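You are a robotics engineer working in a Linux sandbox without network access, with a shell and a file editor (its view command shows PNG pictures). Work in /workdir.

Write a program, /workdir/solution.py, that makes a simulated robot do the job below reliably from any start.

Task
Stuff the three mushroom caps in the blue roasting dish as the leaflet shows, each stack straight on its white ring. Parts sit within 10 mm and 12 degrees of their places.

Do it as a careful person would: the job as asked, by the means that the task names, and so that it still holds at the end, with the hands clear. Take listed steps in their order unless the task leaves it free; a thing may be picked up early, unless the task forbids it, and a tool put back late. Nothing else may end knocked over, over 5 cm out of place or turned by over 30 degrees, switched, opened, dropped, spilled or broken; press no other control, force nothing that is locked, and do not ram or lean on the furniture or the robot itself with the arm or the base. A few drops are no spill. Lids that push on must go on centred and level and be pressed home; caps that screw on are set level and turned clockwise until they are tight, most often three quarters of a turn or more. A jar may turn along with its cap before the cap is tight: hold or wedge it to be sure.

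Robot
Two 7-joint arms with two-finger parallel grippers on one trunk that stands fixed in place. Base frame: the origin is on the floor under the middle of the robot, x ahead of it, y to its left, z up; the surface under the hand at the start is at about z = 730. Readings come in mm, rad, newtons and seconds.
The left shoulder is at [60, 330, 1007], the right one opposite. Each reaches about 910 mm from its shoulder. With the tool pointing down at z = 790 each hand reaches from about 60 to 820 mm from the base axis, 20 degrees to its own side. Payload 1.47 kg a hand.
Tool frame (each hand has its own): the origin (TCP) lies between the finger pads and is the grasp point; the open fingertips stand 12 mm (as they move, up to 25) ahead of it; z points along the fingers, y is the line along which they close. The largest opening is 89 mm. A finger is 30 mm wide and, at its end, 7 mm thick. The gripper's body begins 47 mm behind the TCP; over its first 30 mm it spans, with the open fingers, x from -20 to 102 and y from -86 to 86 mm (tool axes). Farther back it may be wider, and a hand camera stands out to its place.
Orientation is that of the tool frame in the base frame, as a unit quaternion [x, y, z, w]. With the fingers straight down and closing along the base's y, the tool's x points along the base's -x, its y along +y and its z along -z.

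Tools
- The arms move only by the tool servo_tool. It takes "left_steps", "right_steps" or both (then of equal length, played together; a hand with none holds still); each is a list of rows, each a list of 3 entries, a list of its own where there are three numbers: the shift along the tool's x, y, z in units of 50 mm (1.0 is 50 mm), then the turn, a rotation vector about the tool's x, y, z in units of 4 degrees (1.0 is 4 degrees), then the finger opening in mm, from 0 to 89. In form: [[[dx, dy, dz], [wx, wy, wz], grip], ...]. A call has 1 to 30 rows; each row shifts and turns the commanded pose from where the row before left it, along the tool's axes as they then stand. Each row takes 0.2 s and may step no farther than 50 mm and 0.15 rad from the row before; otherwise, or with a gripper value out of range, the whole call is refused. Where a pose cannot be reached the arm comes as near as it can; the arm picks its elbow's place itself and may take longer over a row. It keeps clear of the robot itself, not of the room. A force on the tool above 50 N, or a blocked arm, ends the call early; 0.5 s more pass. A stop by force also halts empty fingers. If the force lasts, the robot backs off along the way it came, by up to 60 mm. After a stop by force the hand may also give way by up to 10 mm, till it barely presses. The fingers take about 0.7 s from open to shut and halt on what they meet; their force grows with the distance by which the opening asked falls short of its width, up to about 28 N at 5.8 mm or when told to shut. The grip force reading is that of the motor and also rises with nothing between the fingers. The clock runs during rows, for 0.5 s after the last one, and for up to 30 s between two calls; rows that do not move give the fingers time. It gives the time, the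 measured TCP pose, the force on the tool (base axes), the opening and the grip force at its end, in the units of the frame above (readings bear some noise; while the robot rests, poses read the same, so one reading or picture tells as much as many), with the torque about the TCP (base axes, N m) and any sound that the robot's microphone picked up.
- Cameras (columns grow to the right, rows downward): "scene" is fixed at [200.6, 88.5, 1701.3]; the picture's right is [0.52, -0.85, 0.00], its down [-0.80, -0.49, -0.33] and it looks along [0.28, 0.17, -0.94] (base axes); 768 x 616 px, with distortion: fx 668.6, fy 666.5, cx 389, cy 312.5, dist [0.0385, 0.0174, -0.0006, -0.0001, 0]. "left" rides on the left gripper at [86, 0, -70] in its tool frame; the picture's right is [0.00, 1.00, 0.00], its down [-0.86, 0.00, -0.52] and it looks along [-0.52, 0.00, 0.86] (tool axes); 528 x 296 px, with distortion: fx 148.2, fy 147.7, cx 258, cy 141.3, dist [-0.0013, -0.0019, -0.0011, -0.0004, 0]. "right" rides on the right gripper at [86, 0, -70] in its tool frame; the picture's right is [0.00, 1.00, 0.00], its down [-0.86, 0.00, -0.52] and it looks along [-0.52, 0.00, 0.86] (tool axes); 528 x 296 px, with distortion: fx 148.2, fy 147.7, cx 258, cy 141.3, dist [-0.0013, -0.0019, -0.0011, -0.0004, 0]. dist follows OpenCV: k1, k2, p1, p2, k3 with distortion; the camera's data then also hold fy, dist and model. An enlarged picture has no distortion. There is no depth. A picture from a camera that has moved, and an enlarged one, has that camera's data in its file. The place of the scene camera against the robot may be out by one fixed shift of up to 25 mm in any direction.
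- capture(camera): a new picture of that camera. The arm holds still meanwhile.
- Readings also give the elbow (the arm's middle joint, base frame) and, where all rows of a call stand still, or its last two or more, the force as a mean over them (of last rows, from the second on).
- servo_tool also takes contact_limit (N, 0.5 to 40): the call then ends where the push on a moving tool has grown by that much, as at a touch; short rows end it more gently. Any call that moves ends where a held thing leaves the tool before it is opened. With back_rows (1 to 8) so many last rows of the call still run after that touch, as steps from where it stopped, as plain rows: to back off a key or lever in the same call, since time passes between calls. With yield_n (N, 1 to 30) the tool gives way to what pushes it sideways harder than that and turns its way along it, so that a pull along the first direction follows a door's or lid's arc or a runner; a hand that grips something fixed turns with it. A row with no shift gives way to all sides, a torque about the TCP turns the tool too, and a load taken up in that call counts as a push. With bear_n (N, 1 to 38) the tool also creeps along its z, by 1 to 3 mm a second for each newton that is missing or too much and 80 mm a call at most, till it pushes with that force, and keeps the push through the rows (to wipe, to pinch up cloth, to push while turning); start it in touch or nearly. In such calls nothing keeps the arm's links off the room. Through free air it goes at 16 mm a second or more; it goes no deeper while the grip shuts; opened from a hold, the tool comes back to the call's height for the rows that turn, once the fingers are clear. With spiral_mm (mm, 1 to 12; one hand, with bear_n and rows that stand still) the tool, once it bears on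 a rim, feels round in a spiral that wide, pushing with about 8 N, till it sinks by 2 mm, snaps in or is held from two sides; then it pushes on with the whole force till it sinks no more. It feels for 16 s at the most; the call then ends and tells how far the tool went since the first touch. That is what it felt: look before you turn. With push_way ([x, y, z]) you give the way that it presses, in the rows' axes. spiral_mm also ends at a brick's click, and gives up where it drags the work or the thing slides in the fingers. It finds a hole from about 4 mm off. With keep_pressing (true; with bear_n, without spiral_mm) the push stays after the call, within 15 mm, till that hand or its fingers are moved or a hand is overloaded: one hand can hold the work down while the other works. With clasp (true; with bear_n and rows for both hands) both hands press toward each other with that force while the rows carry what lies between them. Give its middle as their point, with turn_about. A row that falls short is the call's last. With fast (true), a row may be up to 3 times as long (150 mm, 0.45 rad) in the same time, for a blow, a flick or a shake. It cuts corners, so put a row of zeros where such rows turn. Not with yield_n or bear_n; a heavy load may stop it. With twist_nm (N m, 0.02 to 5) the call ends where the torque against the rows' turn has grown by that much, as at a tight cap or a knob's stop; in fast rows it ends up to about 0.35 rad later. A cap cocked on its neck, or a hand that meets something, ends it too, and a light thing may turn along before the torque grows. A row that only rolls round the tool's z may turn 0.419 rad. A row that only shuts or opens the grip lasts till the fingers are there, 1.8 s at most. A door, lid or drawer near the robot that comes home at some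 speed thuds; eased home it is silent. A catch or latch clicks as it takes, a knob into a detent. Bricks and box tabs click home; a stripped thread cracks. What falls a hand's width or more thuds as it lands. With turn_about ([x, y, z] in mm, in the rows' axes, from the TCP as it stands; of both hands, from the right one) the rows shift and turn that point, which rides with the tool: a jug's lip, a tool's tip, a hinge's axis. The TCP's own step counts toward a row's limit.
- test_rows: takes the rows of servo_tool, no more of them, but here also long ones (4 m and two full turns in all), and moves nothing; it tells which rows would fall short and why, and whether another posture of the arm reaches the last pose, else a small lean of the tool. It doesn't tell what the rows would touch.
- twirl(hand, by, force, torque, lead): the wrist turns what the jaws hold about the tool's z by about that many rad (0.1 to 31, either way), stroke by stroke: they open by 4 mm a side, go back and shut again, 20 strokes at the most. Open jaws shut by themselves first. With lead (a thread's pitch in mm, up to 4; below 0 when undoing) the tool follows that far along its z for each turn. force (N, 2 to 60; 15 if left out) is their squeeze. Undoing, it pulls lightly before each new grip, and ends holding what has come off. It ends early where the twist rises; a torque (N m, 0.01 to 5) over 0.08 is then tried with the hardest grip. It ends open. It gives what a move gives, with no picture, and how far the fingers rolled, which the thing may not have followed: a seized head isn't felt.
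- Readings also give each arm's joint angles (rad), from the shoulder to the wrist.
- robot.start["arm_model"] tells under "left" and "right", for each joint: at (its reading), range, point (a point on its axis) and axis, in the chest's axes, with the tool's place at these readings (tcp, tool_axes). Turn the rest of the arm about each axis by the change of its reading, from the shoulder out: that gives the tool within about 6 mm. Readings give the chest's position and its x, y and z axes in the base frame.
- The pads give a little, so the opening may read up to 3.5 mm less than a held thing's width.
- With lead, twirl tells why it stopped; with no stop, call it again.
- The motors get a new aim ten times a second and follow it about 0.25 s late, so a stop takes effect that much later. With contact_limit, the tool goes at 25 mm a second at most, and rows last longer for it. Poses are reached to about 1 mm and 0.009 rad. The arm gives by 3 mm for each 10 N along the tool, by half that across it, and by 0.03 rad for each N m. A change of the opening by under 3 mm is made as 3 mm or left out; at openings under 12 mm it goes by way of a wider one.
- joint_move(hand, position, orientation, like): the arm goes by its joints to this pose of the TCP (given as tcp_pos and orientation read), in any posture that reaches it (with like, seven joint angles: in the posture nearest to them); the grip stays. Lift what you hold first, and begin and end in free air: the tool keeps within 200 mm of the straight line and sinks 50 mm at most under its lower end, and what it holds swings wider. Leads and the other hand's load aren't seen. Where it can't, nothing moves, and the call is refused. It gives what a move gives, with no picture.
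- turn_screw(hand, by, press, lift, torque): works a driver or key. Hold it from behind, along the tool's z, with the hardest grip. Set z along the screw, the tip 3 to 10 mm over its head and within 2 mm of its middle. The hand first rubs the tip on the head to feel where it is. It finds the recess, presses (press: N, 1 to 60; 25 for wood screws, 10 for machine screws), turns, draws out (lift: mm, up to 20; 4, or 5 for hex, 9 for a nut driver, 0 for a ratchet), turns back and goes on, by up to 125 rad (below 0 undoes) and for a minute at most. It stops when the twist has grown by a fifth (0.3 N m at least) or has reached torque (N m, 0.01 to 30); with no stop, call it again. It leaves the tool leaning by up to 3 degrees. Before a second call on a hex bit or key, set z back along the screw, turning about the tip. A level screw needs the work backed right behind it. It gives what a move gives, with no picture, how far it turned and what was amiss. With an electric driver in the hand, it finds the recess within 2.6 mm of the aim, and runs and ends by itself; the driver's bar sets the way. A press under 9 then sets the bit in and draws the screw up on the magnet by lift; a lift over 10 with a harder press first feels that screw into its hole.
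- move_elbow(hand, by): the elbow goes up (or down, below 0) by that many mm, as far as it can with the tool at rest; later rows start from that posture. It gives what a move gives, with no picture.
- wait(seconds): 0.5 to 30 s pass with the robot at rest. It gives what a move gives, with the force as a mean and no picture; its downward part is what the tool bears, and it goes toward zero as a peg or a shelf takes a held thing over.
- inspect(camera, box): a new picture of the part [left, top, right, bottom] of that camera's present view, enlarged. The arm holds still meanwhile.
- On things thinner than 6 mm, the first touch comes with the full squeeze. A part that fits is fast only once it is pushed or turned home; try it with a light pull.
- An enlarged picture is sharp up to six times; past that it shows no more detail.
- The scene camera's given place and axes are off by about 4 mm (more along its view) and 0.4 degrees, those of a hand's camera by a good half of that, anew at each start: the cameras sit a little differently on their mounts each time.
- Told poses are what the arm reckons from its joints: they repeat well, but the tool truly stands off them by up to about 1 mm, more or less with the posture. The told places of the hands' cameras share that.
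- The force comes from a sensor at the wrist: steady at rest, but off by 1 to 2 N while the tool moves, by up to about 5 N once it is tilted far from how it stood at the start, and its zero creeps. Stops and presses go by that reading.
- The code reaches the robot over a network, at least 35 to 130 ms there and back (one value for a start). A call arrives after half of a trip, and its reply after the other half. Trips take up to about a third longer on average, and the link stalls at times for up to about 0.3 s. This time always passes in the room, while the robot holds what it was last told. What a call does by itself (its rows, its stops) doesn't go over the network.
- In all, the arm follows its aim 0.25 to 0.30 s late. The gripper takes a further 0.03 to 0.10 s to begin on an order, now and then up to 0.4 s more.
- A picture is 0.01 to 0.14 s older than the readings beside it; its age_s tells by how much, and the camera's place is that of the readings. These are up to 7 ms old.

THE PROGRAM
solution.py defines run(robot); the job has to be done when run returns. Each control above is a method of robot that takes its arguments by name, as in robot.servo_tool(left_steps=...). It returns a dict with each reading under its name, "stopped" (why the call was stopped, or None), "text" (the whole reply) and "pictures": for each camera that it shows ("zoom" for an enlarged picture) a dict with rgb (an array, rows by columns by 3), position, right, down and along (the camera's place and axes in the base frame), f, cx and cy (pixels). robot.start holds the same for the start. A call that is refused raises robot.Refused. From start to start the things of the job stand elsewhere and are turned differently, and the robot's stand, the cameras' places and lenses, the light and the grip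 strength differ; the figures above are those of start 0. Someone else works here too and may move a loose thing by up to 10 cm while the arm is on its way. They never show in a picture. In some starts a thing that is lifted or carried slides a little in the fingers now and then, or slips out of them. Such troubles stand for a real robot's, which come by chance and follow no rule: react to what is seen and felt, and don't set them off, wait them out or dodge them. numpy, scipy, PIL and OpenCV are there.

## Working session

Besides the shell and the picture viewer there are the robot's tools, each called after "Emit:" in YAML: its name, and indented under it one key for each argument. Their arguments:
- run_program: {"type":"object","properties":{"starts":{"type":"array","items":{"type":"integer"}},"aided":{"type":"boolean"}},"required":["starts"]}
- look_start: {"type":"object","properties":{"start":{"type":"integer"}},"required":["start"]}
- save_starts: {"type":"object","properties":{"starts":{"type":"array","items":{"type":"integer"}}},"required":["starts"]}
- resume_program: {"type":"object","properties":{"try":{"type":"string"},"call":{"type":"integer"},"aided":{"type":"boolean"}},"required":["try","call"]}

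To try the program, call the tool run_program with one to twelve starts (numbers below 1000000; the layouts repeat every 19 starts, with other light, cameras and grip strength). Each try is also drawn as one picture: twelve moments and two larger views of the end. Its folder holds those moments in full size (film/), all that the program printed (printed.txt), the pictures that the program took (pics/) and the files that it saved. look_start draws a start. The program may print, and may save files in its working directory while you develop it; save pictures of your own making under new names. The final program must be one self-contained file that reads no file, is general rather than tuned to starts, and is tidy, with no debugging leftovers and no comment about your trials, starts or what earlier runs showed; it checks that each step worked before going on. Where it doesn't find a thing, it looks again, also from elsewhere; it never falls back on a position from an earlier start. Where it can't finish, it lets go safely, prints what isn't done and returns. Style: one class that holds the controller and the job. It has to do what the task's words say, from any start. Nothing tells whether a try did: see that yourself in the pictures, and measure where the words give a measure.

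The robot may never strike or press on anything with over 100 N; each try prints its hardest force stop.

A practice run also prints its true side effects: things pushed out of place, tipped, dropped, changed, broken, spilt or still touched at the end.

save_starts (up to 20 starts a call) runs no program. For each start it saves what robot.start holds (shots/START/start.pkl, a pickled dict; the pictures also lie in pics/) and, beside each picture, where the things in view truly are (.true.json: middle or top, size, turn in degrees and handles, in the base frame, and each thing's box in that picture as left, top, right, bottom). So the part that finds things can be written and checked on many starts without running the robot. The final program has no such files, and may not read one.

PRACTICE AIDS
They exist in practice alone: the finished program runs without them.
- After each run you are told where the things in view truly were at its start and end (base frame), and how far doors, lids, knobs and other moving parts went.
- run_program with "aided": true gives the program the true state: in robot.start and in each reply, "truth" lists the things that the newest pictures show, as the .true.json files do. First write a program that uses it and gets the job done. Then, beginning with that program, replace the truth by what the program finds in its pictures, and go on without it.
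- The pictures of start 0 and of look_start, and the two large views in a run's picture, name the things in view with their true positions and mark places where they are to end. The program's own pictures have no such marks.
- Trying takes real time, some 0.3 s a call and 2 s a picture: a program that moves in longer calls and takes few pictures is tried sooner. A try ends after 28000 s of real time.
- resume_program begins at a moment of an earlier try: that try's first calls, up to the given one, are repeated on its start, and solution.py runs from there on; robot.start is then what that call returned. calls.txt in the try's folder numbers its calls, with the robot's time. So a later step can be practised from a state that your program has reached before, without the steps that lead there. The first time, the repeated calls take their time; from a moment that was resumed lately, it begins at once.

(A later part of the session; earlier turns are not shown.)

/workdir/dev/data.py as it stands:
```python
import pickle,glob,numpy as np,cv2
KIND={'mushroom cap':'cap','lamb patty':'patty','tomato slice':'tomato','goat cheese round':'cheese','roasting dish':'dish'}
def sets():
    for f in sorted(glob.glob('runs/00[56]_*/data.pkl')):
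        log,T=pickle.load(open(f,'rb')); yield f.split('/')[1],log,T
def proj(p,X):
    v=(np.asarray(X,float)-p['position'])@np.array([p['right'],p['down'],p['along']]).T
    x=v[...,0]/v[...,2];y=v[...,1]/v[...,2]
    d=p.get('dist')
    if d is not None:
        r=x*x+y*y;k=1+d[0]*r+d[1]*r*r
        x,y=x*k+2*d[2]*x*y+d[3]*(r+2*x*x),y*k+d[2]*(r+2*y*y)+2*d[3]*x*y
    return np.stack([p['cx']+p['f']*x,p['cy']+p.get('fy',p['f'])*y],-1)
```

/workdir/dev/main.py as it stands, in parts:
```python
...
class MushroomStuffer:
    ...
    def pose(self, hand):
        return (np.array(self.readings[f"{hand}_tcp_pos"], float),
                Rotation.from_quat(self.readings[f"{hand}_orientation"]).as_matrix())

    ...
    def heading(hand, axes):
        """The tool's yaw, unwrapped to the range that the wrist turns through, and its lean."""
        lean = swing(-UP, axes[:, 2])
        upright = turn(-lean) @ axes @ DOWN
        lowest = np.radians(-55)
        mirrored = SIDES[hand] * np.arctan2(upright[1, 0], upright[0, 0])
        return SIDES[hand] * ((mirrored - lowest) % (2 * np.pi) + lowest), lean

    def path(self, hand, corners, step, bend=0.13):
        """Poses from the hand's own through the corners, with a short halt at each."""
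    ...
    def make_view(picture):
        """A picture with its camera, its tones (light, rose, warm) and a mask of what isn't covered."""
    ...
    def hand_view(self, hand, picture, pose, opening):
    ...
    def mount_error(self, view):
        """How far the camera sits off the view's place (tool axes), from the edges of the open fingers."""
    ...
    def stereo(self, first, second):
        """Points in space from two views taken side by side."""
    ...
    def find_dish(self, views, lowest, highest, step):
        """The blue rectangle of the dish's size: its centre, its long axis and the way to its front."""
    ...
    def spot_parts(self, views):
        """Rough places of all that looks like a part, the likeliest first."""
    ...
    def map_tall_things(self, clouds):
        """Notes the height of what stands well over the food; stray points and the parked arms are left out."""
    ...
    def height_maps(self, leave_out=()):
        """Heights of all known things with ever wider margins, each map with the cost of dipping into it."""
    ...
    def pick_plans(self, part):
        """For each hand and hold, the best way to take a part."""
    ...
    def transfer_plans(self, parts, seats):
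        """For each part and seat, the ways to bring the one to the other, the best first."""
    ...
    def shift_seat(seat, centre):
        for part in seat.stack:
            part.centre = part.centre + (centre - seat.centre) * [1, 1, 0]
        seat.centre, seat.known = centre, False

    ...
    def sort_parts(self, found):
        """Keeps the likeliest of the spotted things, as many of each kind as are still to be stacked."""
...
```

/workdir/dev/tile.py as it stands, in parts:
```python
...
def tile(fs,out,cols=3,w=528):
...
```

```bash
cd /workdir; sed -n 680,1100p dev/main.py; cat dev/wrap.py; cat dev/mk.sh; cat dev/ed.py
```

```text
            guess = found.centre
        return self.settle_tilt(found, views)

    def survey(self):
        """Finds the dish, the loose parts and the tall things. Each survey looks from other places."""
        for hand in SIDES:
            self.park(hand)
        scene = self.make_view(self.call("capture", camera="scene")["pictures"]["scene"])
        rough = self.find_dish([scene], (200, -600), (1050, 800), 5.0) or self.dish
        middle = rough.centre if rough else np.array([self.robot.start["left_tcp_pos"][0] + 180, 100.0, TABLE])
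        middle = middle + np.array([(0, 0, 0), (40, -60, 0), (-30, 70, 0)][self.surveys % 3])
        self.surveys += 1
        views, clouds = [], []
        for hand, stations in (("right", ((-230, -260), (-80, -260))), ("left", ((-230, 180), (-230, -20), (-90, 20)))):
            self.use(hand)
            pictures = []
            for (ahead, aside), offset in product(stations, (20, -20)):
                goal = np.array([middle[0] + ahead, middle[1] + aside + SIDES[hand] * offset, TABLE + 260])
                self.move(hand, [(goal, DOWN)], step=48.0)
                pictures.append((self.call("capture", camera=hand)["pictures"][hand], self.pose(hand),
                                 self.readings[f"{hand}_grip_width"]))
            errors = [self.mount_error(self.hand_view(hand, *picture)) for picture in pictures]
            self.mount_errors[hand] = self.mount_errors[hand] + np.median(errors, 0)
            seen = [self.hand_view(hand, *picture) for picture in pictures]
            clouds += [self.stereo(*pair) for pair in zip(seen[::2], seen[1::2])]
            views += seen
        dish = self.find_dish(views, middle[:2] - 400, middle[:2] + 400, 3.0)
        if dish is None:
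            return False
        if self.dish is None or apart(dish.centre, self.dish.centre) > 9 or angle(dish.along, self.dish.along) > 4:
            self.dish = dish
            for seat, index in zip(self.seats, (-1, 0, 1)):
                self.shift_seat(seat, dish.centre + index * DISH.spacing * dish.along)
        self.map_tall_things(clouds)
        found = self.spot_parts(views)
        self.sort_parts(found)
        if not all([self.read_seat(seat) for seat in self.seats if not seat.known]):
            return False
        self.sort_parts(found)
        return True

    @staticmethod
    def shift_seat(seat, centre):
        for part in seat.stack:
            part.centre = part.centre + (centre - seat.centre) * [1, 1, 0]
        seat.centre, seat.known = centre, False

    def read_seat(self, seat):
        """Sees what lies on top at a seat, from the part that is due there down to the bare ring."""
        due = list(LAYERS[len(seat.stack):self.level + 1])
        kinds = due + [part.kind for part in seat.stack[::-1]] + ["ring"]
        seat.stack.append(Record(kind=kinds[0], centre=self.place_of(kinds[0], seat), normal=UP))
        views = self.look(seat.stack[-1].centre, PARTS[kinds[0]].radius + 8)
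        seat.stack.pop()
        seat.astray = None
        for kind in kinds:
            below = Record(centre=seat.centre, stack=seat.stack[:max(0, (("ring",) + LAYERS).index(kind) - 1)])
            place = self.place_of(kind, below)
            found = self.measure(kind, views, place, (7, 7, 1, 0, 0) if kind == "ring" else (5, 5, 3, 0.05, 0.05))
            if found is None or found.centre[2] < place[2] - 6:
                continue
            if kind == "ring":
                seat.centre = found.centre
            elif kind not in due and not seat.known:
                self.shift_seat(seat, seat.centre + found.centre - seat.stack[len(below.stack)].centre)
            elif not self.sits_well(found, place, below):
                seat.astray = Record(**vars(found), shunned=[], misses=0)
                self.loose.append(seat.astray)
            seat.stack = below.stack + ([] if kind == "ring" or seat.astray else [found])
            seat.known = True
            return True
        return False

    @staticmethod
    def sits_well(part, place, seat):
        """Whether a part is over the ring and the part below it, and has sunk to its height."""
        offset = max(apart(part.centre, other.centre) for other in [seat] + seat.stack[-1:])
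        return part.centre[2] < place[2] + 5.5 and (part.kind == "patty" or offset < 7.5)

    def sort_parts(self, found):
        """Keeps the likeliest of the spotted things, as many of each kind as are still to be stacked."""
        earlier, self.loose = self.loose, [seat.astray for seat in self.seats if seat.astray]
        for part in found:
            seated = any(apart(part.centre, seat.centre) < (25 if part.kind in ("patty", "tomato") else 40)
                         for seat in self.seats)
            twice = any(apart(part.centre, other.centre) < 32 for other in self.loose)
            false = sum(apart(part.centre, centre) < 15 for centre in self.empty_places) > 1
            covered = self.tall[0][tuple(self.cells(part.centre))] > TABLE
            wanted = sum(len(seat.stack) <= LAYERS.index(part.kind) for seat in self.seats)
            if not (seated or twice or false or covered) and len(self.loose_parts(part.kind)) < wanted:
                self.loose.append(part)
                for other in earlier:
                    if other.kind == part.kind and apart(part.centre, other.centre) < 15:
                        part.shunned, part.misses = other.shunned, other.misses

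    def loose_parts(self, kind):
        return [part for part in self.loose if part.kind == kind]

    def forget(self, part):
        self.loose = [other for other in self.loose if other is not part]
        for seat in self.seats:
            if seat.astray is part:
                seat.astray = None

    def check_hold(self, hand):
        """Sees whether the part is still between the fingers, and notes how it sits there."""
        hold, (position, axes) = self.held, self.pose(hand)
        centre, normal = position + axes @ hold.centre, axes @ hold.normal
        view = self.snap(hand, centre, PARTS[hold.kind].radius + 25)

        def prior(centres, normals):
            shift, lean = (centres - centre) @ axes, (normals - normal) @ axes
            return ((shift / [70, 12, 70]) ** 2).sum(1) + ((lean / [2.0, 0.8, 2.0]) ** 2).sum(1)

        found = self.fit(hold.kind, [view], centre, normal, (3, 3, 3, 0.15, 0.15), prior)
        if found.quality < PARTS[hold.kind].sure + 0.1 or np.linalg.norm(found.centre - centre) > 18:
            if self.settle_jaws(hand) < FELT:
                self.held = None
            return self.held is not None
        # One picture tells the direction of the part far better than its distance.
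        centre = view.position + unit(found.centre - view.position) * np.linalg.norm(centre - view.position)
        self.held = Record(kind=hold.kind, centre=(centre - position) @ axes,
                           normal=found.normal @ axes if angle(found.normal, normal) > 18 else hold.normal)
        return True

    def seat_shift(self, hand, target):
        """How far off this hand sees the seat, past the held part; None if no seat is where it was measured."""
        view = self.snap(hand)
        self.cover(view, rims(self.held))
        for seat in sorted(self.seats, key=lambda seat: apart(seat.centre, target.centre)):
            top = seat.stack[-1] if seat.stack else Record(kind="ring", centre=seat.centre)
            centre = np.r_[top.centre[:2], self.place_of(top.kind, seat)[2]]
            found = self.fit(top.kind, [view], centre, spread=(3, 3, 0, 0, 0))
            if found.quality > 0.85 * PARTS[top.kind].sure and apart(found.centre, centre) < 6.5:
                return (found.centre - centre) * (0.7 if seat is target and found.sure else 0.0)
        return None

    # ----------------------------------------------------------------- the job

    def settle_jaws(self, hand):
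        """Waits till the fingers rest and gives their mean force."""
        widths, forces = [], []
        while len(widths) < 10 and (len(widths) < 4 or np.ptp(widths[-4:]) > 0.9 or np.ptp(forces[-4:]) > 3):
            self.call("wait", seconds=0.5)
            widths.append(self.readings[f"{hand}_grip_width"])
            forces.append(self.readings[f"{hand}_gripper_force"])
        return np.mean(forces[-4:])

    def squeeze(self, hand, part):
        """Shuts the fingers no further than it takes to feel the part, as soft food dents."""
        wide, grip, _ = PARTS[part.kind].openings
        grip -= min(part.misses, 1)
        for opening, enough in zip(range(grip, grip - 3, -1), (2 * FELT, 2 * FELT, FELT)):
            if opening < grip:
                self.set_jaws(hand, wide)
            self.set_jaws(hand, opening)
            if self.settle_jaws(hand) > enough:
                return True
        return False

    def let_go(self, hand, kind, way=UP):
        self.held = None
        self.set_jaws(hand, PARTS[kind].openings[2])
        self.call("wait", seconds=0.5)
        position, axes = self.pose(hand)
        self.move(hand, [(position + 14 * way, axes)], step=3.5)
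        self.move(hand, [(position + HOVER * way, axes)], step=15.0)

    def pick(self, part, seat):
        """Takes a located part in a way that also serves for the seat; gives the plan, or None."""
        shape = PARTS[part.kind]
        for cost, plan in self.transfer_plans([part], [seat])[0, 0][:4]:
            hand, (position, axes) = plan.hand, plan.pose
            if cost >= HOPELESS:
                return None
            self.use(hand)
            if self.travel(hand, (position + HOVER * part.normal, axes), then=[plan.pose]):
                break
        else:
            return None
        self.set_jaws(hand, shape.openings[0])
        view = self.snap(hand, part.centre, shape.radius + 30)
        seen = self.fit(part.kind, [view], part.centre, part.normal, (3, 3, 0, 0, 0))
        if seen.quality < 0.8 * shape.sure or apart(seen.centre, part.centre) > 5:
            return None
        position = position + (seen.centre - part.centre) / 2
        hover = position + HOVER * part.normal, axes
        self.move(hand, [(position + (shape.height / 2 + shape.bite + 8) * part.normal, axes)], step=12.0)
        self.move(hand, [(position, axes)], step=2.0, contact_limit=2.5)
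        short = (self.pose(hand)[0] - position) @ part.normal
        if self.readings["stopped"] and short < 3:
            self.move(hand, [(position + (short + 2) * part.normal, axes)])
        if short >= 3:
            part.shunned.append(axes[:, 1])
        if short >= 3 or not self.squeeze(hand, part):
            self.set_jaws(hand, shape.openings[0])
            self.move(hand, [hover], step=8.0)
            return None
        plan.pose = self.pose(hand)
        self.held = plan.hold
        self.forget(part)
        for _ in range(3):
            lifted = self.move(hand, [hover], step=6.0)
            if lifted:
                break
        if lifted and self.check_hold(hand):
            return plan
        self.loose.append(part)
        if self.held:
            self.put_back(hand, plan.pose, part)
        return None

    def carry(self, hand, goal):
        """Brings the held part to a pose, looking at it whenever the hand is stopped on the way."""
        for _ in range(6):
            if self.travel(hand, goal):
                return True
            if not self.check_hold(hand):
                break
        return False

    def put_back(self, hand, pose, part):
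        position, axes = pose
        if self.carry(hand, (position + HOVER * part.normal, axes)):
            self.move(hand, [(position + 2 * part.normal, axes)], step=3.0, contact_limit=2.0)
            self.let_go(hand, part.kind, part.normal)
        elif self.held:
            self.set_down(hand)

    def set_down(self, hand):
        """Lowers the held part gently onto whatever is beneath it."""
        position, axes = self.pose(hand)
        room = (position + rims(self.held) @ axes.T)[:, 2].min() - TABLE
        self.move(hand, [(position - room * UP, axes)], step=4.0, contact_limit=2.0)
        self.let_go(hand, self.held.kind)

    def deliver(self, plan, part, seat):
        """Carries the held part along the front of the dish and sets it on the seat."""
        hand, maps = plan.hand, self.height_maps(seat.stack)
        place = self.place_plan(hand, self.held, seat, maps)
        (position, axes), staging = self.pose(hand), place.staging
        behind = (staging[0] - position) @ self.dish.front
        corners = [(position + behind * self.dish.front, axes)] if behind > 40 and part.kind != "cap" else []
        shift = self.seat_shift(hand, seat) if all(self.carry(hand, pose) for pose in corners + [staging]) else None
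        if not (self.held and self.check_hold(hand)):
            return False
        if shift is None:
            self.put_back(hand, plan.pose, part)
            return False
        place = self.place_plan(hand, self.held, seat, maps, np.array([place.yaw]), shift)
        position, axes = place.pose
        for _ in range(4):
            if self.move(hand, [place.above], step=18.0):
                break
        self.move(hand, [(position + 8 * UP, axes)], step=6.0, contact_limit=3.0)
        for _ in range(3):
            self.move(hand, [(position - 3 * UP * (part.kind == "cap"), axes)], step=1.5, contact_limit=2.0)
            if "left the tool" not in (self.readings["stopped"] or ""):
                break
        self.let_go(hand, part.kind)
        return True

    def stack_one(self, part, seat):
        """Tries to bring one part to a seat and tells whether the known places still hold."""
        found = self.locate(part.kind, part.centre)
        if found is None:
            self.empty_places.append(part.centre)
            self.forget(part)
            return False
        part.centre, part.normal = found.centre, found.normal
        plan = self.pick(part, seat)
        if plan is None:
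            part.misses += 1
            return part.misses % 3 > 0
        if not self.deliver(plan, part, seat):
            for other in self.seats:
                other.known = False
            return False
        return self.read_seat(seat) and (len(seat.stack) > self.level or seat.astray is not None)

    def stack_all(self):
        """Works layer by layer, surveying anew after every surprise, and looks at each finished stack again."""
        known, checked = False, False
        for _ in range(45):
            self.level = min(len(seat.stack) for seat in self.seats)
            if self.level == len(LAYERS):
                if checked:
                    return
                known = checked = all([self.read_seat(seat) for seat in self.seats])
                if not known:
                    self.survey()
                continue
            checked = False
            seats = [seat for seat in self.seats if len(seat.stack) == self.level]
            parts = self.loose_parts(LAYERS[self.level])
            astray = [seat for seat in seats if seat.astray]
            if not (known and parts):
                if self.surveys == MOST_SURVEYS:
                    return
                known = self.survey()
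            elif astray:
                known = self.stack_one(astray[0].astray, astray[0])
            else:
                known = self.stack_one(*self.choose(parts[:len(seats)], seats))

    def run(self):
        try:
            self.stack_all()
        except self.robot.Refused as refusal:
            print(f"The robot refused a call: {refusal}")
            if self.held:
                self.set_down(self.hand)
        for hand in SIDES:
            self.park(hand)
        for number, seat in enumerate(self.seats, 1):
            if len(seat.stack) < len(LAYERS):
                print(f"Not done: stack {number} lacks its {', '.join(LAYERS[len(seat.stack):])}.")


def run(robot):
    MushroomStuffer(robot).run()


# ======================= dev wrapper =======================
import pickle, time, traceback, sys
NAMES = {'cap': 'mushroom cap', 'patty': 'lamb patty', 'tomato': 'tomato slice', 'cheese': 'goat cheese round', 'ring': 'roasting dish'}
np.set_printoptions(precision=1, suppress=True, linewidth=200)
class Dev(MushroomStuffer):
    def __init__(s, robot):
        s.f = open('log.txt', 'w'); s.g = open('moves.txt', 'w'); s.n = 0; s.fits = []; s.depth = 0; s.picn = 0
        super().__init__(robot)
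    def log(s, *a):
        print('%4d %6.1f' % (s.n, s.readings['time']), '  ' * s.depth + ' '.join(str(x) for x in a), file=s.f, flush=True)
    def call(s, control, **k):
        r = super().call(control, **k); s.n += 1
        h = k.get('camera') or k.get('hand') or ('left' if 'left_steps' in k else 'right' if 'right_steps' in k else s.hand)
        if h not in SIDES: h = 'left'
        rd = s.readings; p, R = s.pose(h)
        print(s.n, rd['time'], control, h, len(k.get(h + '_steps', [])), p, 'yaw %.0f lean %.0f' % (np.degrees(s.heading(h, R)[0]), np.degrees(np.linalg.norm(s.heading(h, R)[1]))), 'F', rd[h + '_wrist_force'], 'w', s.opening[h], rd[h + '_grip_width'], rd[h + '_gripper_force'], 'elb', rd[h + '_elbow'], 'J', np.round(rd[h + '_joint angles'], 1), r.get('stopped') or '', [x for x in r if 'sound' in x and r[x]] and r.get('sound', ''), file=s.g, flush=True)
        if r.get('stopped'): s.log('STOP', h, r['stopped'][:110], p)
        for key in r:
            if 'sound' in key and r[key]: s.log('SOUND', r[key])
        return r
    def reachable(s, hand, corners):
        ok = super().reachable(hand, corners); s.n += 1
        if not ok: s.log('unreachable', hand, corners[2][0], 'J', np.round(s.readings[hand + '_joint angles'], 1), s.last_test[30:130] if hasattr(s, 'last_test') else '')
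        return ok
    def move(s, hand, corners, step=40.0, **o):
        ok = super().move(hand, corners, step, **o)
        if not ok and not s.readings['stopped']: s.log('SHORT', hand, corners[-1][0], s.pose(hand)[0])
        return ok
    def true(s, kind, centre):
        T = [t for t in s.readings.get('truth') or [] if t['name'] == NAMES[kind]]
        if not T: return None
        if kind == 'ring':
            t = T[0]; a = np.radians(t['yaw']); T = [dict(centre=np.r_[np.array(t['centre'][:2]) + i * 105 * np.array([np.cos(a), np.sin(a)]), 737], tilt=0) for i in (-1, 0, 1)]
        return min(T, key=lambda t: np.linalg.norm(np.array(t['centre']) - centre))
    def fit(s, kind, views, centre, normal=UP, spread=(6, 6, 6, .25, .25), prior=None, **k):
        r = super().fit(kind, views, centre, normal, spread, prior, **k)
        if sys._getframe(1).f_code.co_name in ('settle_tilt', '<listcomp>'): return r
        t = s.true(kind, r.centre); who = sys._getframe(1).f_code.co_name; who = sys._getframe(2).f_code.co_name if who == 'measure' else who
        s.log('fit', who, kind, len(views), 'q %.2f' % r.quality, r.centre, 'tilt %.0f' % angle(r.normal, UP), 'from guess', r.centre - centre, ('err %s tt %s' % (r.centre - t['centre'], t['tilt'])) if t else '', getattr(r, 'note', ''))
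        s.fits.append(dict(n=s.n, who=who, kind=kind, centre=centre, normal=normal, spread=spread, result=r, truth=s.readings.get('truth'), views=[{k: (v if k != 'clear' else np.packbits(v > .5)) for k, v in vars(w).items() if k not in ('tone', 'rgb')} | dict(jpg=cv2.imencode('.png', w.rgb)[1]) for w in views]))
        return r
    def settle_tilt(s, found, views):
        r = super().settle_tilt(found, views); t = s.true(r.kind, r.centre)
        d = angle(r.normal, UP); tt = min(t['tilt'], 180 - t['tilt']) if t else d
        if d > 0 or tt > 3: s.log('tilt %.0f true %s' % (d, tt), 'TILTWRONG' if abs(d - tt) > 6 else '')
        return r
def traced(name, show):
    def method(s, *a, **k):
        t = time.process_time(); s.log('>', name, show(s, *a)); s.depth += 1
        try: r = getattr(MushroomStuffer, name)(s, *a, **k)
        finally: s.depth -= 1
        s.log('<', name, r if isinstance(r, (bool, np.bool_, float)) or r is None else 'ok' if not hasattr(r, 'hand') else (r.hand, 'cost %.1f' % r.cost, r.hold.centre, r.hold.normal, 'yaw %.0f' % np.degrees(s.heading(r.hand, r.pose[1])[0])), 'cpu %.1f' % (time.process_time() - t),
              [(p.kind, p.centre.round().tolist(), round(float(getattr(p, 'score', 0)), 2)) for p in s.loose] if name == 'survey' else '')
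        return r
    setattr(Dev, name, method)
traced('survey', lambda s: '')
traced('stack_one', lambda s, p, seat: f'{p.kind} {p.centre} -> {seat.centre}')
traced('pick', lambda s, p, seat: '')
traced('deliver', lambda s, *a: '')
traced('put_back', lambda s, *a: '')
traced('read_seat', lambda s, seat: (seat.centre, [p.kind for p in seat.stack], seat.known))
_settle = MushroomStuffer.settle_jaws
def settle(s, hand):
    r = _settle(s, hand); s.log('jaws', s.opening[hand], s.readings[hand + '_grip_width'], 'force %.2f' % r); return r
Dev.settle_jaws = settle
class Spy:
    def __init__(s, robot): s._r = robot; s.job = None
    def __getattr__(s, k): return getattr(s._r, k)
    def test_rows(s, **k):
        r = s._r.test_rows(**k); s.job.last_test = r['text']; print('test', r['text'][:150], file=s.job.g); return r
def run(robot):
    spy = Spy(robot); job = Dev(spy); spy.job = job
    try: job.run()
    except Exception: job.log(traceback.format_exc()); print(traceback.format_exc()[-600:])
    job.log('END', job.mount_errors)
    pickle.dump(job.fits, open('fits.pkl', 'wb'))
#!/bin/bash
cd /workdir; cat dev/main.py dev/wrap.py > solution.py; python3 -c "import ast;ast.parse(open('solution.py').read())"
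class Ed:
    def __init__(e,f='/workdir/dev/main.py'): e.f=f; e.s=open(f).read()
    def between(e,a,b,new):
        i=e.s.index(a); j=e.s.index(b,i); e.s=e.s[:i]+new+e.s[j:]
    def rep(e,a,b):
        assert e.s.count(a)==1,(a,e.s.count(a)); e.s=e.s.replace(a,b)
    def save(e): open(e.f,'w').write(e.s)
```

```bash
cd /workdir; ls runs | tail -20; awk '$1>=285 && $1<=400' runs/020_start127/log.txt | cut -c1-260
```

```text
017_start0
017_start1
018_start0
018_start1
018_start10
018_start5
019_start0
019_start2
019_start4
019_start7
020_start116
020_start117
020_start118
020_start120
020_start121
020_start122
020_start125
020_start127
020_start128
020_start131
 296  317.9     fit read_seat patty 3 q 0.62 [634.1  51.2 759.8] tilt 11 from guess [-2.7  1.   1.3] err [-0.9 -0.8  1.8] tt 0 
 296  317.9   < read_seat True cpu 0.5 
 296  317.9 < stack_one True cpu 3.0 
 296  317.9 > stack_one patty [ 772.  -218.   745.7] -> [642.9 155.7 737.7]
 309  335.1   fit locate patty 3 q 0.66 [ 787.4 -218.2  738.5] tilt 3 from guess [15.4 -0.2 -7.2] err [ 1.4 -0.2 -0.5] tt 0 
 309  335.1   fit locate patty 3 q 0.66 [ 787.3 -218.3  738.6] tilt 3 from guess [-0.  -0.   0.1] err [ 1.3 -0.3 -0.4] tt 0 
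 309  335.1   > pick 
 309  335.1   < pick None cpu 0.2 
 309  335.1 < stack_one True cpu 2.5 
 309  335.1 > stack_one patty [ 787.4 -218.1  738.6] -> [642.9 155.7 737.7]
 318  342.3   fit locate patty 3 q 0.65 [ 787.4 -218.3  738.6] tilt 5 from guess [ 0.  -0.2 -0. ] err [ 1.4 -0.3 -0.4] tt 0 
 318  342.3   > pick 
 318  342.3   < pick None cpu 0.3 
 318  342.3 < stack_one True cpu 2.4 
 318  342.3 > stack_one patty [ 787.6 -218.7  738.4] -> [642.9 155.7 737.7]
 327  350.8   fit locate patty 3 q 0.66 [ 787.2 -218.8  738.5] tilt 4 from guess [-0.5 -0.1  0. ] err [ 1.2 -0.8 -0.5] tt 0 
 327  350.8   > pick 
 327  350.8   < pick None cpu 0.3 
 327  350.8 < stack_one False cpu 2.6 
 327  350.8 > survey 
 356  387.9 < survey True cpu 6.5 [('tomato', [340.0, 18.0, 748.0], 0.99), ('tomato', [342.0, 106.0, 748.0], 0.99), ('cheese', [390.0, -214.0, 747.0], 0.93), ('tomato', [360.0, 194.0, 748.0], 0.91), ('patty', [778.0, -220.0, 746.0], 0.86), ('cheese', [752.0, 2
 356  387.9 > stack_one patty [ 778.  -220.   745.7] -> [642.9 155.7 737.7]
 369  409.6   fit locate patty 3 q 0.63 [ 787.5 -218.4  738.3] tilt 5 from guess [ 9.5  1.6 -7.4] err [ 1.5 -0.4 -0.7] tt 0 
 369  409.6   fit locate patty 3 q 0.64 [ 787.6 -218.4  738.4] tilt 4 from guess [ 0.  -0.   0.1] err [ 1.6 -0.4 -0.6] tt 0 
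 369  409.6   > pick 
 373  416.2     fit pick patty 1 q 0.74 [ 786.9 -218.6  738.4] tilt 0 from guess [-0.6 -0.6 -0. ] err [ 0.9 -0.6 -0.6] tt 0 
 380  426.0     jaws 54 54.7 force 1.68
 382  428.2     fit check_hold patty 1 q 0.73 [ 787.9 -218.3  779.6] tilt 4 from guess [ 0.9  0.3 -0.4] err [ 0.9 -0.3 -2.4] tt 0 
 382  428.2   < pick ('right', 'cost 14.7', array([-7. ,  0. , 23.5]), array([ 0.6,  0. , -0.8]), 'yaw -120') cpu 0.5 
 382  428.2   > deliver 
 387  440.2     fit seat_shift cap 1 q 0.57 [646.1 157.7 750.5] tilt 0 from guess [0.9 2.  0. ] err [ 1.1  0.7 -0.5] tt 0 
 388  440.2     fit check_hold patty 1 q 0.75 [536.9 163.  787.1] tilt 4 from guess [ 0.3  0.4 -0.1] err [ 0.9 -1.  -2.9] tt 0 
 395  450.5   < deliver True cpu 0.3 
 395  450.5   > read_seat (array([642.9, 155.7, 737.7]), ['cap'], True)
```

```bash
cd /workdir; awk '$1>=100 && $1<=190' runs/020_start131/log.txt | cut -c1-260; grep unreach runs/020_start131/log.txt | cut -c1-260
```

```text
 103  102.7     fit read_seat cap 3 q 0.72 [514.6  70.1 750.3] tilt 0 from guess [ 0.1 -2.8 -0.2] err [-0.4  1.1 -0.7] tt 0 
 103  102.7   < read_seat True cpu 0.4 
 103  102.7 < stack_one True cpu 2.2 
 103  102.7 > stack_one cap [364.  253.  741.7] -> [521.6 178.7 736.3]
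 112  108.2   fit locate cap 3 q 0.73 [369.5 255.4 745.8] tilt 1 from guess [5.5 2.4 4.1] err [-0.5  0.4  0.8] tt 0 
 112  108.2   > pick 
 116  112.8     fit pick cap 1 q 0.75 [369.3 255.2 745.9] tilt 0 from guess [-0.2 -0.1 -0. ] err [-0.7  0.2  0.9] tt 0 
 123  121.8     jaws 9 8.7 force 0.05
 129  127.9     jaws 8 7.5 force 0.05
 135  134.1     jaws 7 7.5 force 0.10
 137  137.2   < pick None cpu 0.2 
 137  137.2 < stack_one True cpu 1.9 
 137  137.2 > stack_one cap [364.  131.  741.7] -> [529.1 284.4 736.5]
 147  143.9   fit locate cap 3 q 0.72 [369.5 133.3 746. ] tilt 1 from guess [5.5 2.3 4.3] err [-0.5  0.3  1. ] tt 0 
 147  143.9   > pick 
 151  148.5     fit pick cap 1 q 0.72 [369.5 133.2 746.1] tilt 0 from guess [ 0.1 -0.2  0. ] err [-0.5  0.2  1.1] tt 0 
 158  157.6     jaws 9 11.1 force 5.67
 160  159.6     fit check_hold cap 1 q 0.59 [370.7 134.3 787.3] tilt 7 from guess [ 1.  -0.1 -1.5] err [ 1.7  1.3 -0.7] tt 0 
 160  159.6   < pick ('left', 'cost 0.0', array([  0. , -43.5,  28.6]), array([-0., -0., -1.]), 'yaw 160') cpu 0.3 
 160  159.6   > deliver 
 163  162.0     fit seat_shift ring 1 q 0.58 [529.4 284.  737. ] tilt 0 from guess [ 0.2 -0.5  0. ] err [-1.   1.2  0. ] tt 0 
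 164  162.0     fit check_hold cap 1 q 0.59 [417.  292.7 797. ] tilt 6 from guess [-0.9  0.8 -0.9] err [ 2.   1.7 -1. ] tt 0 
 167  168.7     STOP left stopped in row 7 (left hand): the force on the tool changed by as much as was asked; the commanded pose now li [506.9 246.8 779.8]
 171  173.4   < deliver True cpu 0.3 
 171  173.4   > read_seat (array([529.1, 284.4, 736.5]), [], True)
 181  180.4     fit read_seat cap 3 q 0.75 [527.3 284.3 751.2] tilt 1 from guess [-1.8 -0.1  0.7] err [-0.7  0.3  1.2] tt 0 
 181  180.4   < read_seat True cpu 0.4 
 181  180.4 < stack_one True cpu 2.7 
 181  180.4 > stack_one cap [369.5 255.4 745.9] -> [521.6 178.7 736.3]
 190  186.3   fit locate cap 3 q 0.19 [366.  275.  762.4] tilt 44 from guess [-3.5 19.6 16.5] err [-46.  -72.   17.4] tt 0 
 190  186.3   fit locate cap 3 q 0.19 [366.1 274.8 762.4] tilt 45 from guess [ 0.1 -0.1 -0. ] err [-45.9 -72.2  17.4] tt 0 
 190  186.3 < stack_one False cpu 0.6 
 190  186.3 > survey 
 517  541.3     unreachable left [203.2 169.4 802.7] J [ 0.5 -0.9  0.8  3.   0.7  1.  -0. ] w 1, 3 (row 1: the arm would meet the robot's body; short by 21.0 mm and 0.175 rad; another posture 
 518  541.3     unreachable left [203.2 169.4 802.7] J [ 0.5 -0.9  0.8  3.   0.7  1.  -0. ] w 5 (row 5: the arm would meet the robot's body; short by 39.0 mm and 0.0 rad; another posture of th
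 639  656.6   unreachable left [349.9 -89.8 834.1] J [ 1.8 -0.6 -1.6  2.2 -0.7  1.   0.7] w 4, 5, 6 (row 4: joint 1 at its end (1 is at the shoulder); short by 56.0 mm and 0.0 rad; another p
 640  656.6   unreachable left [349.9 -89.8 834.1] J [ 1.8 -0.6 -1.6  2.2 -0.7  1.   0.7] w 6, 7, 8 (row 6: joint 1 at its end (1 is at the shoulder); short by 57.0 mm and 0.0 rad; another p
```

```bash
cd /workdir; ls runs/020_start127 runs/020_start127/film; ls runs/020_start127/pics | head -20; sed -n 1,12p runs/020_start127/log.txt | cut -c1-700; sed -n 1,40p dev/t7.py
```

```text
runs/020_start127:
calls.txt
film
film.png
fits.pkl
log.txt
moves.txt
pics
printed.txt
solution.py

runs/020_start127/film:
00_0s.png
01_32s.png
02_69s.png
03_107s.png
04_153s.png
05_213s.png
06_331s.png
07_446s.png
08_580s.png
09_680s.png
10_766s.png
11_890s.png
000_left.json
000_left.png
000_right.json
000_right.png
000_scene.json
000_scene.png
010_scene.json
010_scene.png
012_right.json
012_right.png
014_right.json
014_right.png
017_right.json
017_right.png
019_right.json
019_right.png
026_left.json
026_left.png
029_left.json
029_left.png
   0    0.0 > survey 
  33   37.2   > read_seat (array([620.7, -54.7, 752. ]), [], False)
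  46   56.3     fit read_seat cap 3 q 0.76 [627.1 -54.  728.8] tilt 4 from guess [  6.4   0.8 -21.7] err [157.1  35.  -16.2] tt 0 
  46   56.3     fit read_seat ring 3 q 0.67 [626.1 -54.5 736.5] tilt 0 from guess [ 5.5  0.3 -0.5] err [ 1.3 -0.9 -0.5] tt 0 
  46   56.3   < read_seat True cpu 0.8 
  46   56.3   > read_seat (array([628.,  50., 752.]), [], False)
  59   72.8     fit read_seat cap 3 q 0.72 [634.6  48.5 730.9] tilt 4 from guess [  6.6  -1.5 -19.6] err [164.6  15.5 -14.1] tt 0 
  59   72.8     fit read_seat ring 3 q 0.70 [633.9  48.9 737. ] tilt 0 from guess [ 5.9 -1.1 -0. ] err [-0.1 -2.1 -0. ] tt 0 
  59   72.8   < read_seat True cpu 0.9 
  59   72.8   > read_seat (array([635.3, 154.7, 752. ]), [], False)
  68   78.8     fit read_seat cap 3 q 0.67 [642.6 155.1 730.7] tilt 5 from guess [  7.3   0.4 -19.8] err [165.6 -38.9 -14.3] tt 0 
  68   78.8     fit read_seat ring 3 q 0.67 [642.9 155.7 737.7] tilt 0 from guess [7.6 1.  0.7] err [-0.2  0.1  0.7] tt 0 
import sys,time;sys.path.insert(0,'dev')
from data import *; import main as m; from tile import tile
from types import SimpleNamespace as R
from scipy.spatial.transform import Rotation
M=pickle.load(open('dev/mount.pkl','rb')); ims=[]
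def make(seed=0):
    st=pickle.load(open(f'shots/{seed}/start.pkl','rb'))
    return m.MushroomStuffer(R(start=st))
if __name__=='__main__':
  for name,log,T in sets():
    j=make()
    for h in m.SIDES: j.mount_errors[h]=M[name,h]
    t=[t for k,t in T.items() if 'dish' in k[0]][0]; D=np.array(t['centre'])
    sc=j.make_view([e for e in log if e['tag']=='scene'][0]['pic']); t0=time.time()
    r=j.find_dish([sc],(200,-600),(1050,800),5.0); t1=time.time()
    W=[j.hand_view(e['hand'],e['pic'],e['pose'],e['grip'][e['hand']]) for e in log if e['tag']=='survey']
    d=j.find_dish(W,r.centre[:2]-400,r.centre[:2]+400,3.0); j.dish=d; t2=time.time()
    print(name,'scene',(r.centre-D)[:2],round(r.score,2),'hand',(d.centre-D)[:2],round(d.score,2),round(np.degrees(np.arctan2(d.along[1],d.along[0]))-180-t['yaw']),'%.1f %.1f'%(t1-t0,t2-t1))
    F=j.spot_parts(W); s=''
    for p in F:
        k,tt=min(((k,tt) for k,tt in T.items() if k[0] in KIND),key=lambda a:np.hypot(*(np.array(a[1]['centre'])-p.centre)[:2]))
        e=np.hypot(*(np.array(tt['centre'])-p.centre)[:2])
        if e<20 and KIND[k[0]]==p.kind: s+=' %s%.2f/%d'%(p.kind[:2],p.score,e)+('r%.2f'%p.redness if p.kind in('patty','tomato') else '')
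        elif p.score>0: s+=' [FALSE %s %.2f %s]'%(p.kind,p.score,(p.centre-D)[:2].round())
    print('   ',s,'%.1fs'%(time.time()-t2))
    j.map_tall_things([j.stereo(W[i],W[i+1]) for i in range(0,8,2)])
    for sd,i in zip(j.seats,(-1,0,1)): sd.centre=d.centre+i*105*d.along
    j.sort_parts(F)
    H=np.maximum(j.height_maps()[0][0],j.tall[0])
    im=cv2.applyColorMap(((H-725)/250*255).clip(0,255).astype(np.uint8),cv2.COLORMAP_TURBO)[::-1,::-1]
    ims.append(im[20:500,80:780].copy())
  tile(ims,'/tmp/a.png',3,520)
```

View /workdir/runs/020_start127/pics/010_scene.png

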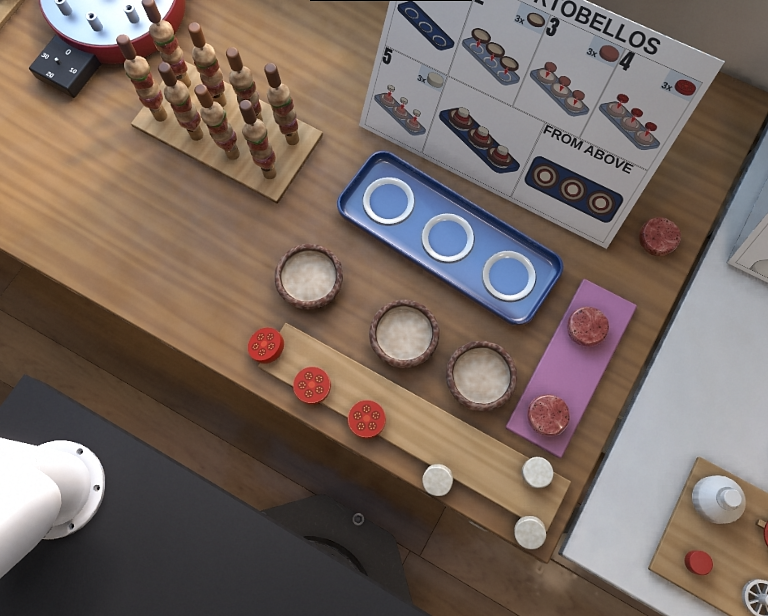

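```bash
cd /workdir; ls runs/020_start127/pics/*.png | xargs -n1 basename | head -16 | tr '\n' ' '; cat runs/020_start127/pics/012_right.json; sed -n 1,40p runs/020_start127/moves.txt | cut -c1-200; sed -n 1,5p runs/020_start127/calls.txt | cut -c1-300
```

```text
000_left.png 000_right.png 000_scene.png 010_scene.png 012_right.png 014_right.png 017_right.png 019_right.png 026_left.png 029_left.png 031_left.png 033_left.png 035_left.png 038_left.png 047_zoom.png 051_zoom.png {"position": [336.1, -233.8, 1059.8], "right": [0.004, 1.0, -0.0024], "down": [0.8575, -0.0021, 0.5146], "along": [0.5146, -0.0041, -0.8575], "f": 148.2, "cx": 258.0, "cy": 141.3, "fy": 147.7, "dist": [-0.0013, -0.0019, -0.0011, -0.0004, 0], "model": "radial", "age_s": 0.092}test every row is in reach
2 1.3 servo_tool left 2 [ 399.8  123.2 1026.9] yaw 0 lean 0 F [0.1, -0.2, -0.2] w 89 88.8 0.1 elb [43.1, 356.1, 1302.9] J [ 0.7 -0.3 -0.2  2.2 -0.   1.3 -2.6]  []
3 5.3 servo_tool left 13 [ 250.6  569.  1020.7] yaw 90 lean 0 F [0.3, 0.1, 0.1] w 89 88.8 0.0 elb [-117.0, 353.9, 1245.0] J [-0.  -0.8 -0.6  2.4 -0.4  1.4 -2. ]  []
4 7.0 joint_move left 0 [ 249.8  570.1 1019.5] yaw 90 lean 0 F [0.4, 0.1, 0.0] w 89 88.8 0.0 elb [-117.0, 353.9, 1245.0] J [-0.  -0.8 -0.6  2.4 -0.4  1.4 -2. ]  []
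6 7.8 servo_tool right 1 [ 400.  -226.9 1075.5] yaw -0 lean 0 F [-0.3, -0.2, 0.2] w 89 88.8 0.0 elb [64.1, -482.1, 1263.1] J [ 1.4 -0.7 -0.8  2.1 -0.4  1.5 -2.4]  []
7 11.0 servo_tool right 13 [ 249.2 -570.5 1019.9] yaw -90 lean 0 F [-0.7, 0.1, 0.0] w 89 88.8 0.2 elb [-148.8, -460.9, 1173.0] J [ 0.4 -1.1 -0.8  2.4 -0.7  1.7 -1.7]  []
8 12.4 joint_move right 0 [ 250.1 -570.4 1019.6] yaw -90 lean 0 F [-0.7, 0.0, -0.1] w 89 88.8 0.1 elb [-117.1, -353.0, 1245.0] J [-0.  -0.8 -0.6  2.4 -0.4  1.4 -2. ]  []
9 12.4 capture left 0 [ 249.9  570.  1019.6] yaw 90 lean 0 F [0.1, -0.1, -0.1] w 89 88.8 0.0 elb [-117.0, 353.9, 1245.0] J [-0.  -0.8 -0.6  2.4 -0.4  1.4 -2. ]  []
10 16.1 servo_tool right 13 [ 421.3 -234.6  989.6] yaw -0 lean 0 F [-0.6, 0.2, 0.1] w 89 88.8 0.0 elb [30.2, -388.0, 1296.9] J [ 0.7 -0.4 -0.4  2.3 -0.2  1.2 -2.7]  []
11 16.1 capture right 0 [ 421.3 -234.6  989.6] yaw -0 lean 0 F [-0.6, 0.2, 0.1] w 89 88.8 0.0 elb [30.2, -388.0, 1296.9] J [ 0.7 -0.4 -0.4  2.3 -0.2  1.2 -2.7]  []
12 17.2 servo_tool right 1 [ 419.2 -194.4  990.3] yaw 0 lean 0 F [-0.4, -0.1, 0.2] w 89 88.8 0.0 elb [38.8, -379.2, 1299.9] J [ 0.8 -0.3 -0.4  2.3 -0.1  1.2 -2.7]  []
13 17.2 capture right 0 [ 419.2 -194.4  990.3] yaw 0 lean 0 F [-0.4, -0.1, 0.2] w 89 88.8 0.0 elb [38.8, -379.2, 1299.9] J [ 0.8 -0.3 -0.4  2.3 -0.1  1.2 -2.7]  []
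14 18.9 servo_tool right 4 [ 570.3 -236.7  989.3] yaw 0 lean 0 F [-0.3, 0.3, -0.2] w 89 88.8 0.1 elb [151.9, -290.9, 1288.0] J [ 0.7  0.2 -0.5  1.8  0.1  1.2 -3. ]  []
15 18.9 capture right 0 [ 570.3 -236.7  989.3] yaw 0 lean 0 F [-0.3, 0.3, -0.2] w 89 88.8 0.1 elb [151.9, -290.9, 1288.0] J [ 0.7  0.2 -0.5  1.8  0.1  1.2 -3. ]  []
16 20.6 servo_tool right 1 [ 570.7 -195.4  990.5] yaw -0 lean 0 F [-0.3, -0.1, -0.1] w 89 88.8 0.0 elb [156.1, -281.1, 1284.1] J [ 0.7  0.2 -0.5  1.7  0.1  1.2 -3. ]  []
17 20.6 capture right 0 [ 570.7 -195.4  990.5] yaw -0 lean 0 F [-0.3, -0.1, -0.1] w 89 88.8 0.0 elb [156.1, -281.1, 1284.1] J [ 0.7  0.2 -0.5  1.7  0.1  1.2 -3. ]  []
test every row is in reach
19 23.0 servo_tool right 4 [ 398.7 -196.7  989.8] yaw -0 lean 0 F [-0.1, -0.3, -0.2] w 89 88.8 0.2 elb [26.2, -394.9, 1295.0] J [ 0.8 -0.4 -0.4  2.3 -0.2  1.2 -2.6]  []
20 27.0 servo_tool right 13 [ 250.5 -568.2 1020.4] yaw -90 lean 0 F [-0.2, 0.2, 0.0] w 89 88.8 0.0 elb [-122.9, -362.9, 1238.9] J [ 0.  -0.8 -0.7  2.4 -0.5  1.4 -2. ]  []
21 27.9 joint_move right 0 [ 249.8 -570.5 1019.4] yaw -90 lean 0 F [-0.3, 0.0, -0.1] w 89 88.8 0.1 elb [-117.9, -354.0, 1245.0] J [-0.  -0.8 -0.6  2.4 -0.4  1.4 -2. ]  []
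22 31.1 servo_tool left 13 [421.6 244.9 989.7] yaw 0 lean 0 F [0.1, -0.3, 0.0] w 89 88.8 0.1 elb [27.1, 392.1, 1296.0] J [ 0.7 -0.4 -0.5  2.3 -0.2  1.2 -2.7]  []
23 31.1 capture left 0 [421.6 244.9 989.7] yaw 0 lean 0 F [0.1, -0.3, 0.0] w 89 88.8 0.1 elb [27.1, 392.1, 1296.0] J [ 0.7 -0.4 -0.5  2.3 -0.2  1.2 -2.7]  []
24 32.1 servo_tool left 1 [419.8 205.4 989.6] yaw 0 lean 0 F [0.3, 0.3, 0.0] w 89 88.8 0.0 elb [36.8, 381.0, 1299.0] J [ 0.8 -0.3 -0.4  2.3 -0.1  1.2 -2.7]  []
25 32.1 capture left 0 [419.8 205.4 989.6] yaw 0 lean 0 F [0.3, 0.3, 0.0] w 89 88.8 0.0 elb [36.8, 381.0, 1299.0] J [ 0.8 -0.3 -0.4  2.3 -0.1  1.2 -2.7]  []
26 33.6 servo_tool left 4 [419.5  44.3 991.4] yaw 0 lean 0 F [-0.2, 0.2, 0.0] w 89 88.8 0.0 elb [91.0, 309.0, 1302.0] J [ 0.9 -0.1 -0.2  2.  -0.   1.2 -2.5]  []
27 33.6 capture left 0 [419.5  44.3 991.4] yaw 0 lean 0 F [-0.2, 0.2, 0.0] w 89 88.8 0.0 elb [91.0, 309.0, 1302.0] J [ 0.9 -0.1 -0.2  2.  -0.   1.2 -2.5]  []
28 34.5 servo_tool left 1 [419.8   6.  989.4] yaw 0 lean 0 F [0.1, -0.1, 0.0] w 89 88.8 0.0 elb [105.0, 287.0, 1298.1] J [ 0.9  0.  -0.2  1.9  0.   1.2 -2.4]  []
29 34.5 capture left 0 [419.8   6.  989.4] yaw 0 lean 0 F [0.1, -0.1, 0.0] w 89 88.8 0.0 elb [105.0, 287.0, 1298.1] J [ 0.9  0.  -0.2  1.9  0.   1.2 -2.4]  []
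30 36.3 servo_tool left 4 [560.   83.3 991.5] yaw -0 lean 0 F [0.0, -0.1, 0.2] w 89 88.8 0.1 elb [169.9, 254.9, 1272.9] J [ 0.7  0.3 -0.3  1.6  0.1  1.2 -2.7]  []
31 36.3 capture left 0 [560.   83.3 991.5] yaw -0 lean 0 F [0.0, -0.1, 0.2] w 89 88.8 0.1 elb [169.9, 254.9, 1272.9] J [ 0.7  0.3 -0.3  1.6  0.1  1.2 -2.7]  []
32 37.2 servo_tool left 1 [560.3  46.4 989.6] yaw 0 lean 0 F [0.2, 0.0, -0.3] w 89 88.8 0.1 elb [177.9, 237.0, 1264.1] J [ 0.8  0.4 -0.3  1.5  0.1  1.3 -2.7]  []
33 37.2 capture left 0 [560.3  46.4 989.6] yaw 0 lean 0 F [0.2, 0.0, -0.3] w 89 88.8 0.1 elb [177.9, 237.0, 1264.1] J [ 0.8  0.4 -0.3  1.5  0.1  1.3 -2.7]  []
test every row is in reach
35 44.0 servo_tool left 4 [398.9  45.9 990.1] yaw -0 lean 0 F [0.0, 0.1, -0.1] w 89 88.8 0.0 elb [80.0, 320.9, 1304.0] J [ 0.9 -0.1 -0.2  2.1 -0.   1.2 -2.4]  []
36 47.3 servo_tool left 13 [ 249.2  570.7 1022.8] yaw 90 lean 0 F [0.1, 0.2, -0.1] w 89 88.8 0.0 elb [-128.8, 382.9, 1231.1] J [ 0.1 -0.8 -0.7  2.4 -0.5  1.5 -1.9]  []
37 48.2 joint_move left 0 [ 249.9  570.3 1019.8] yaw 90 lean 0 F [0.1, 0.1, 0.1] w 89 88.8 0.0 elb [-117.1, 353.9, 1245.1] J [-0.  -0.8 -0.6  2.4 -0.4  1.4 -2. ]  []
test every row is in reach
39 52.6 servo_tool right 14 [ 664.3 -136.9  840.6] yaw -140 lean 0 F [-0.5, 0.1, -0.2] w 89 88.8 0.1 elb [270.9, -248.9, 1200.1] J [ 0.4  0.7 -0.1  1.4  0.1  1.  -0.4]  []
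40 52.6 inspect right 0 [ 664.3 -136.9  840.6] yaw -140 lean 0 F [-0.5, 0.1, -0.2] w 89 88.8 0.1 elb [270.9, -248.9, 1200.1] J [ 0.4  0.7 -0.1  1.4  0.1  1.  -0.4]  []
test every row is in reach
1 0.1 s test_rows
2 1.3 s servo_tool
3 5.3 s servo_tool
4 7.0 s joint_move
5 7.8 s servo_toolxargs: basename: terminated by signal 13
```

```bash
cd /workdir; cat > dev/replay.py <<'EOF'
import sys,json,glob,os,re,pickle;sys.path.insert(0,'/workdir/dev')
import numpy as np,cv2, main as m
from types import SimpleNamespace as R
from scipy.spatial.transform import Rotation
np.set_printoptions(precision=1,suppress=True,linewidth=200)
def pic(f):
    d=json.load(open(f[:-4]+'.json')); d['rgb']=cv2.imread(f)[:,:,::-1].copy(); return d
def job(run):
    st=pickle.load(open('/workdir/shots/0/start.pkl','rb'))
    j=m.MushroomStuffer(R(start=st))
    j.readings['left_tcp_pos']=[250,570,1020]; j.readings['right_tcp_pos']=[250,-570,1020]
    return j
def surveys(run):
    F=sorted(glob.glob(f'/workdir/runs/{run}/pics/*.png'),key=lambda f:int(os.path.basename(f).split('_')[0]))
    out=[]
    for i,f in enumerate(F):
        if f.endswith('scene.png') and not os.path.basename(f).startswith('000'):
            out.append(F[i:i+11])
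    return out
def load(run,k):
    j=job(run); S=surveys(run)[k]; views=[]; clouds=[]
    for hand in ('right','left'):
        P=[]
        for f in S[1:]:
            if f.endswith(hand+'.png'):
                p=pic(f); A=np.array([p[x] for x in('right','down','along')]); mt=j.mounts[hand]
                u,_,v=np.linalg.svd(A.T@mt.axes); axes=u@v
                pos=np.array(p['position'])-axes@np.array([86,0,-70.])
                P.append((p,(pos,axes),88.8))
        E=[j.mount_error(j.hand_view(hand,*p)) for p in P]; j.mount_errors[hand]=np.median(E,0)
        seen=[j.hand_view(hand,*p) for p in P]; views+=seen
        clouds+=[j.stereo(*pair) for pair in zip(seen[::2],seen[1::2])]
    r=j.find_dish([j.make_view(pic(S[0]))],(200,-600),(1050,800),5.0)
    j.dish=j.find_dish(views,r.centre[:2]-400,r.centre[:2]+400,3.0)
    for seat,i in zip(j.seats,(-1,0,1)): j.shift_seat(seat,j.dish.centre+i*105*j.dish.along)
    j.map_tall_things(clouds); F=j.spot_parts(views); j.sort_parts(F)
    return j,views,clouds,F
def show(j):
    H=np.maximum(j.height_maps()[0][0],j.tall[0])
    return cv2.applyColorMap(((H-725)/250*255).clip(0,255).astype(np.uint8),cv2.COLORMAP_TURBO)[::-1,::-1][20:500,80:780].copy()
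EOF
cat > /tmp/a.py <<'EOF'
import sys;sys.path.insert(0,'/workdir/dev')
from replay import *; from tile import tile
ims=[]
for k in (0,1):
    j,v,c,F=load('020_start127',k); ims.append(show(j))
    part=[p for p in j.loose if p.kind=='patty' and p.centre[0]>750][0]; part.centre=np.array([787.4,-218.2,738.5])
    print([(p.hand,round(p.cost,1),round(np.degrees(np.arcsin(p.hold.normal[0]))),round(np.degrees(j.heading(p.hand,p.pose[1])[0]))) for p in j.pick_plans(part) if p.hand=='right'])
    j.seats[2].stack=[R(kind='cap',centre=j.seats[2].centre*[1,1,0]+[0,0,750],normal=m.UP)]
    print([(round(c,1),p.hand) for c,p in j.transfer_plans([part],[j.seats[2]])[0,0]])
    ims.append(cv2.resize(v[2].rgb[:,:,::-1],(700,392)))
tile(ims,'/tmp/a.png',2,700)
EOF
python3 /tmp/a.py
```

```text
[('right', np.float64(213.9), 0, -50), ('right', np.float64(112.9), 10, -170), ('right', np.float64(113.7), -10, -40), ('right', np.float64(112.9), 20, -140), ('right', np.float64(113.2), -20, -30), ('right', np.float64(114.2), 30, -120), ('right', np.float64(115.6), 40, -110)]
[(np.float64(116.7), 'right'), (np.float64(118.2), 'right'), (np.float64(119.8), 'right'), (np.float64(120.0), 'right'), (np.float64(120.3), 'right'), (np.float64(123.3), 'right'), (np.float64(227.4), 'left'), (np.float64(227.6), 'left'), (np.float64(228.4), 'left'), (np.float64(230.4), 'left'), (np.float64(231.4), 'left'), (np.float64(231.5), 'left'), (np.float64(231.7), 'left'), (np.float64(323.6), 'right')]
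[('right', np.float64(213.9), 0, -50), ('right', np.float64(112.9), 10, -170), ('right', np.float64(113.7), -10, -40), ('right', np.float64(112.9), 20, -140), ('right', np.float64(15.8), -20, -290), ('right', np.float64(114.2), 30, -120), ('right', np.float64(15.6), 40, -110)]
[(np.float64(19.9), 'right'), (np.float64(23.1), 'right'), (np.float64(117.7), 'right'), (np.float64(118.2), 'right'), (np.float64(128.1), 'right'), (np.float64(136.6), 'left'), (np.float64(138.5), 'left'), (np.float64(140.7), 'left'), (np.float64(223.0), 'right'), (np.float64(227.6), 'left'), (np.float64(228.4), 'left'), (np.float64(230.4), 'left'), (np.float64(234.2), 'left'), (np.float64(325.2), 'right')]
```

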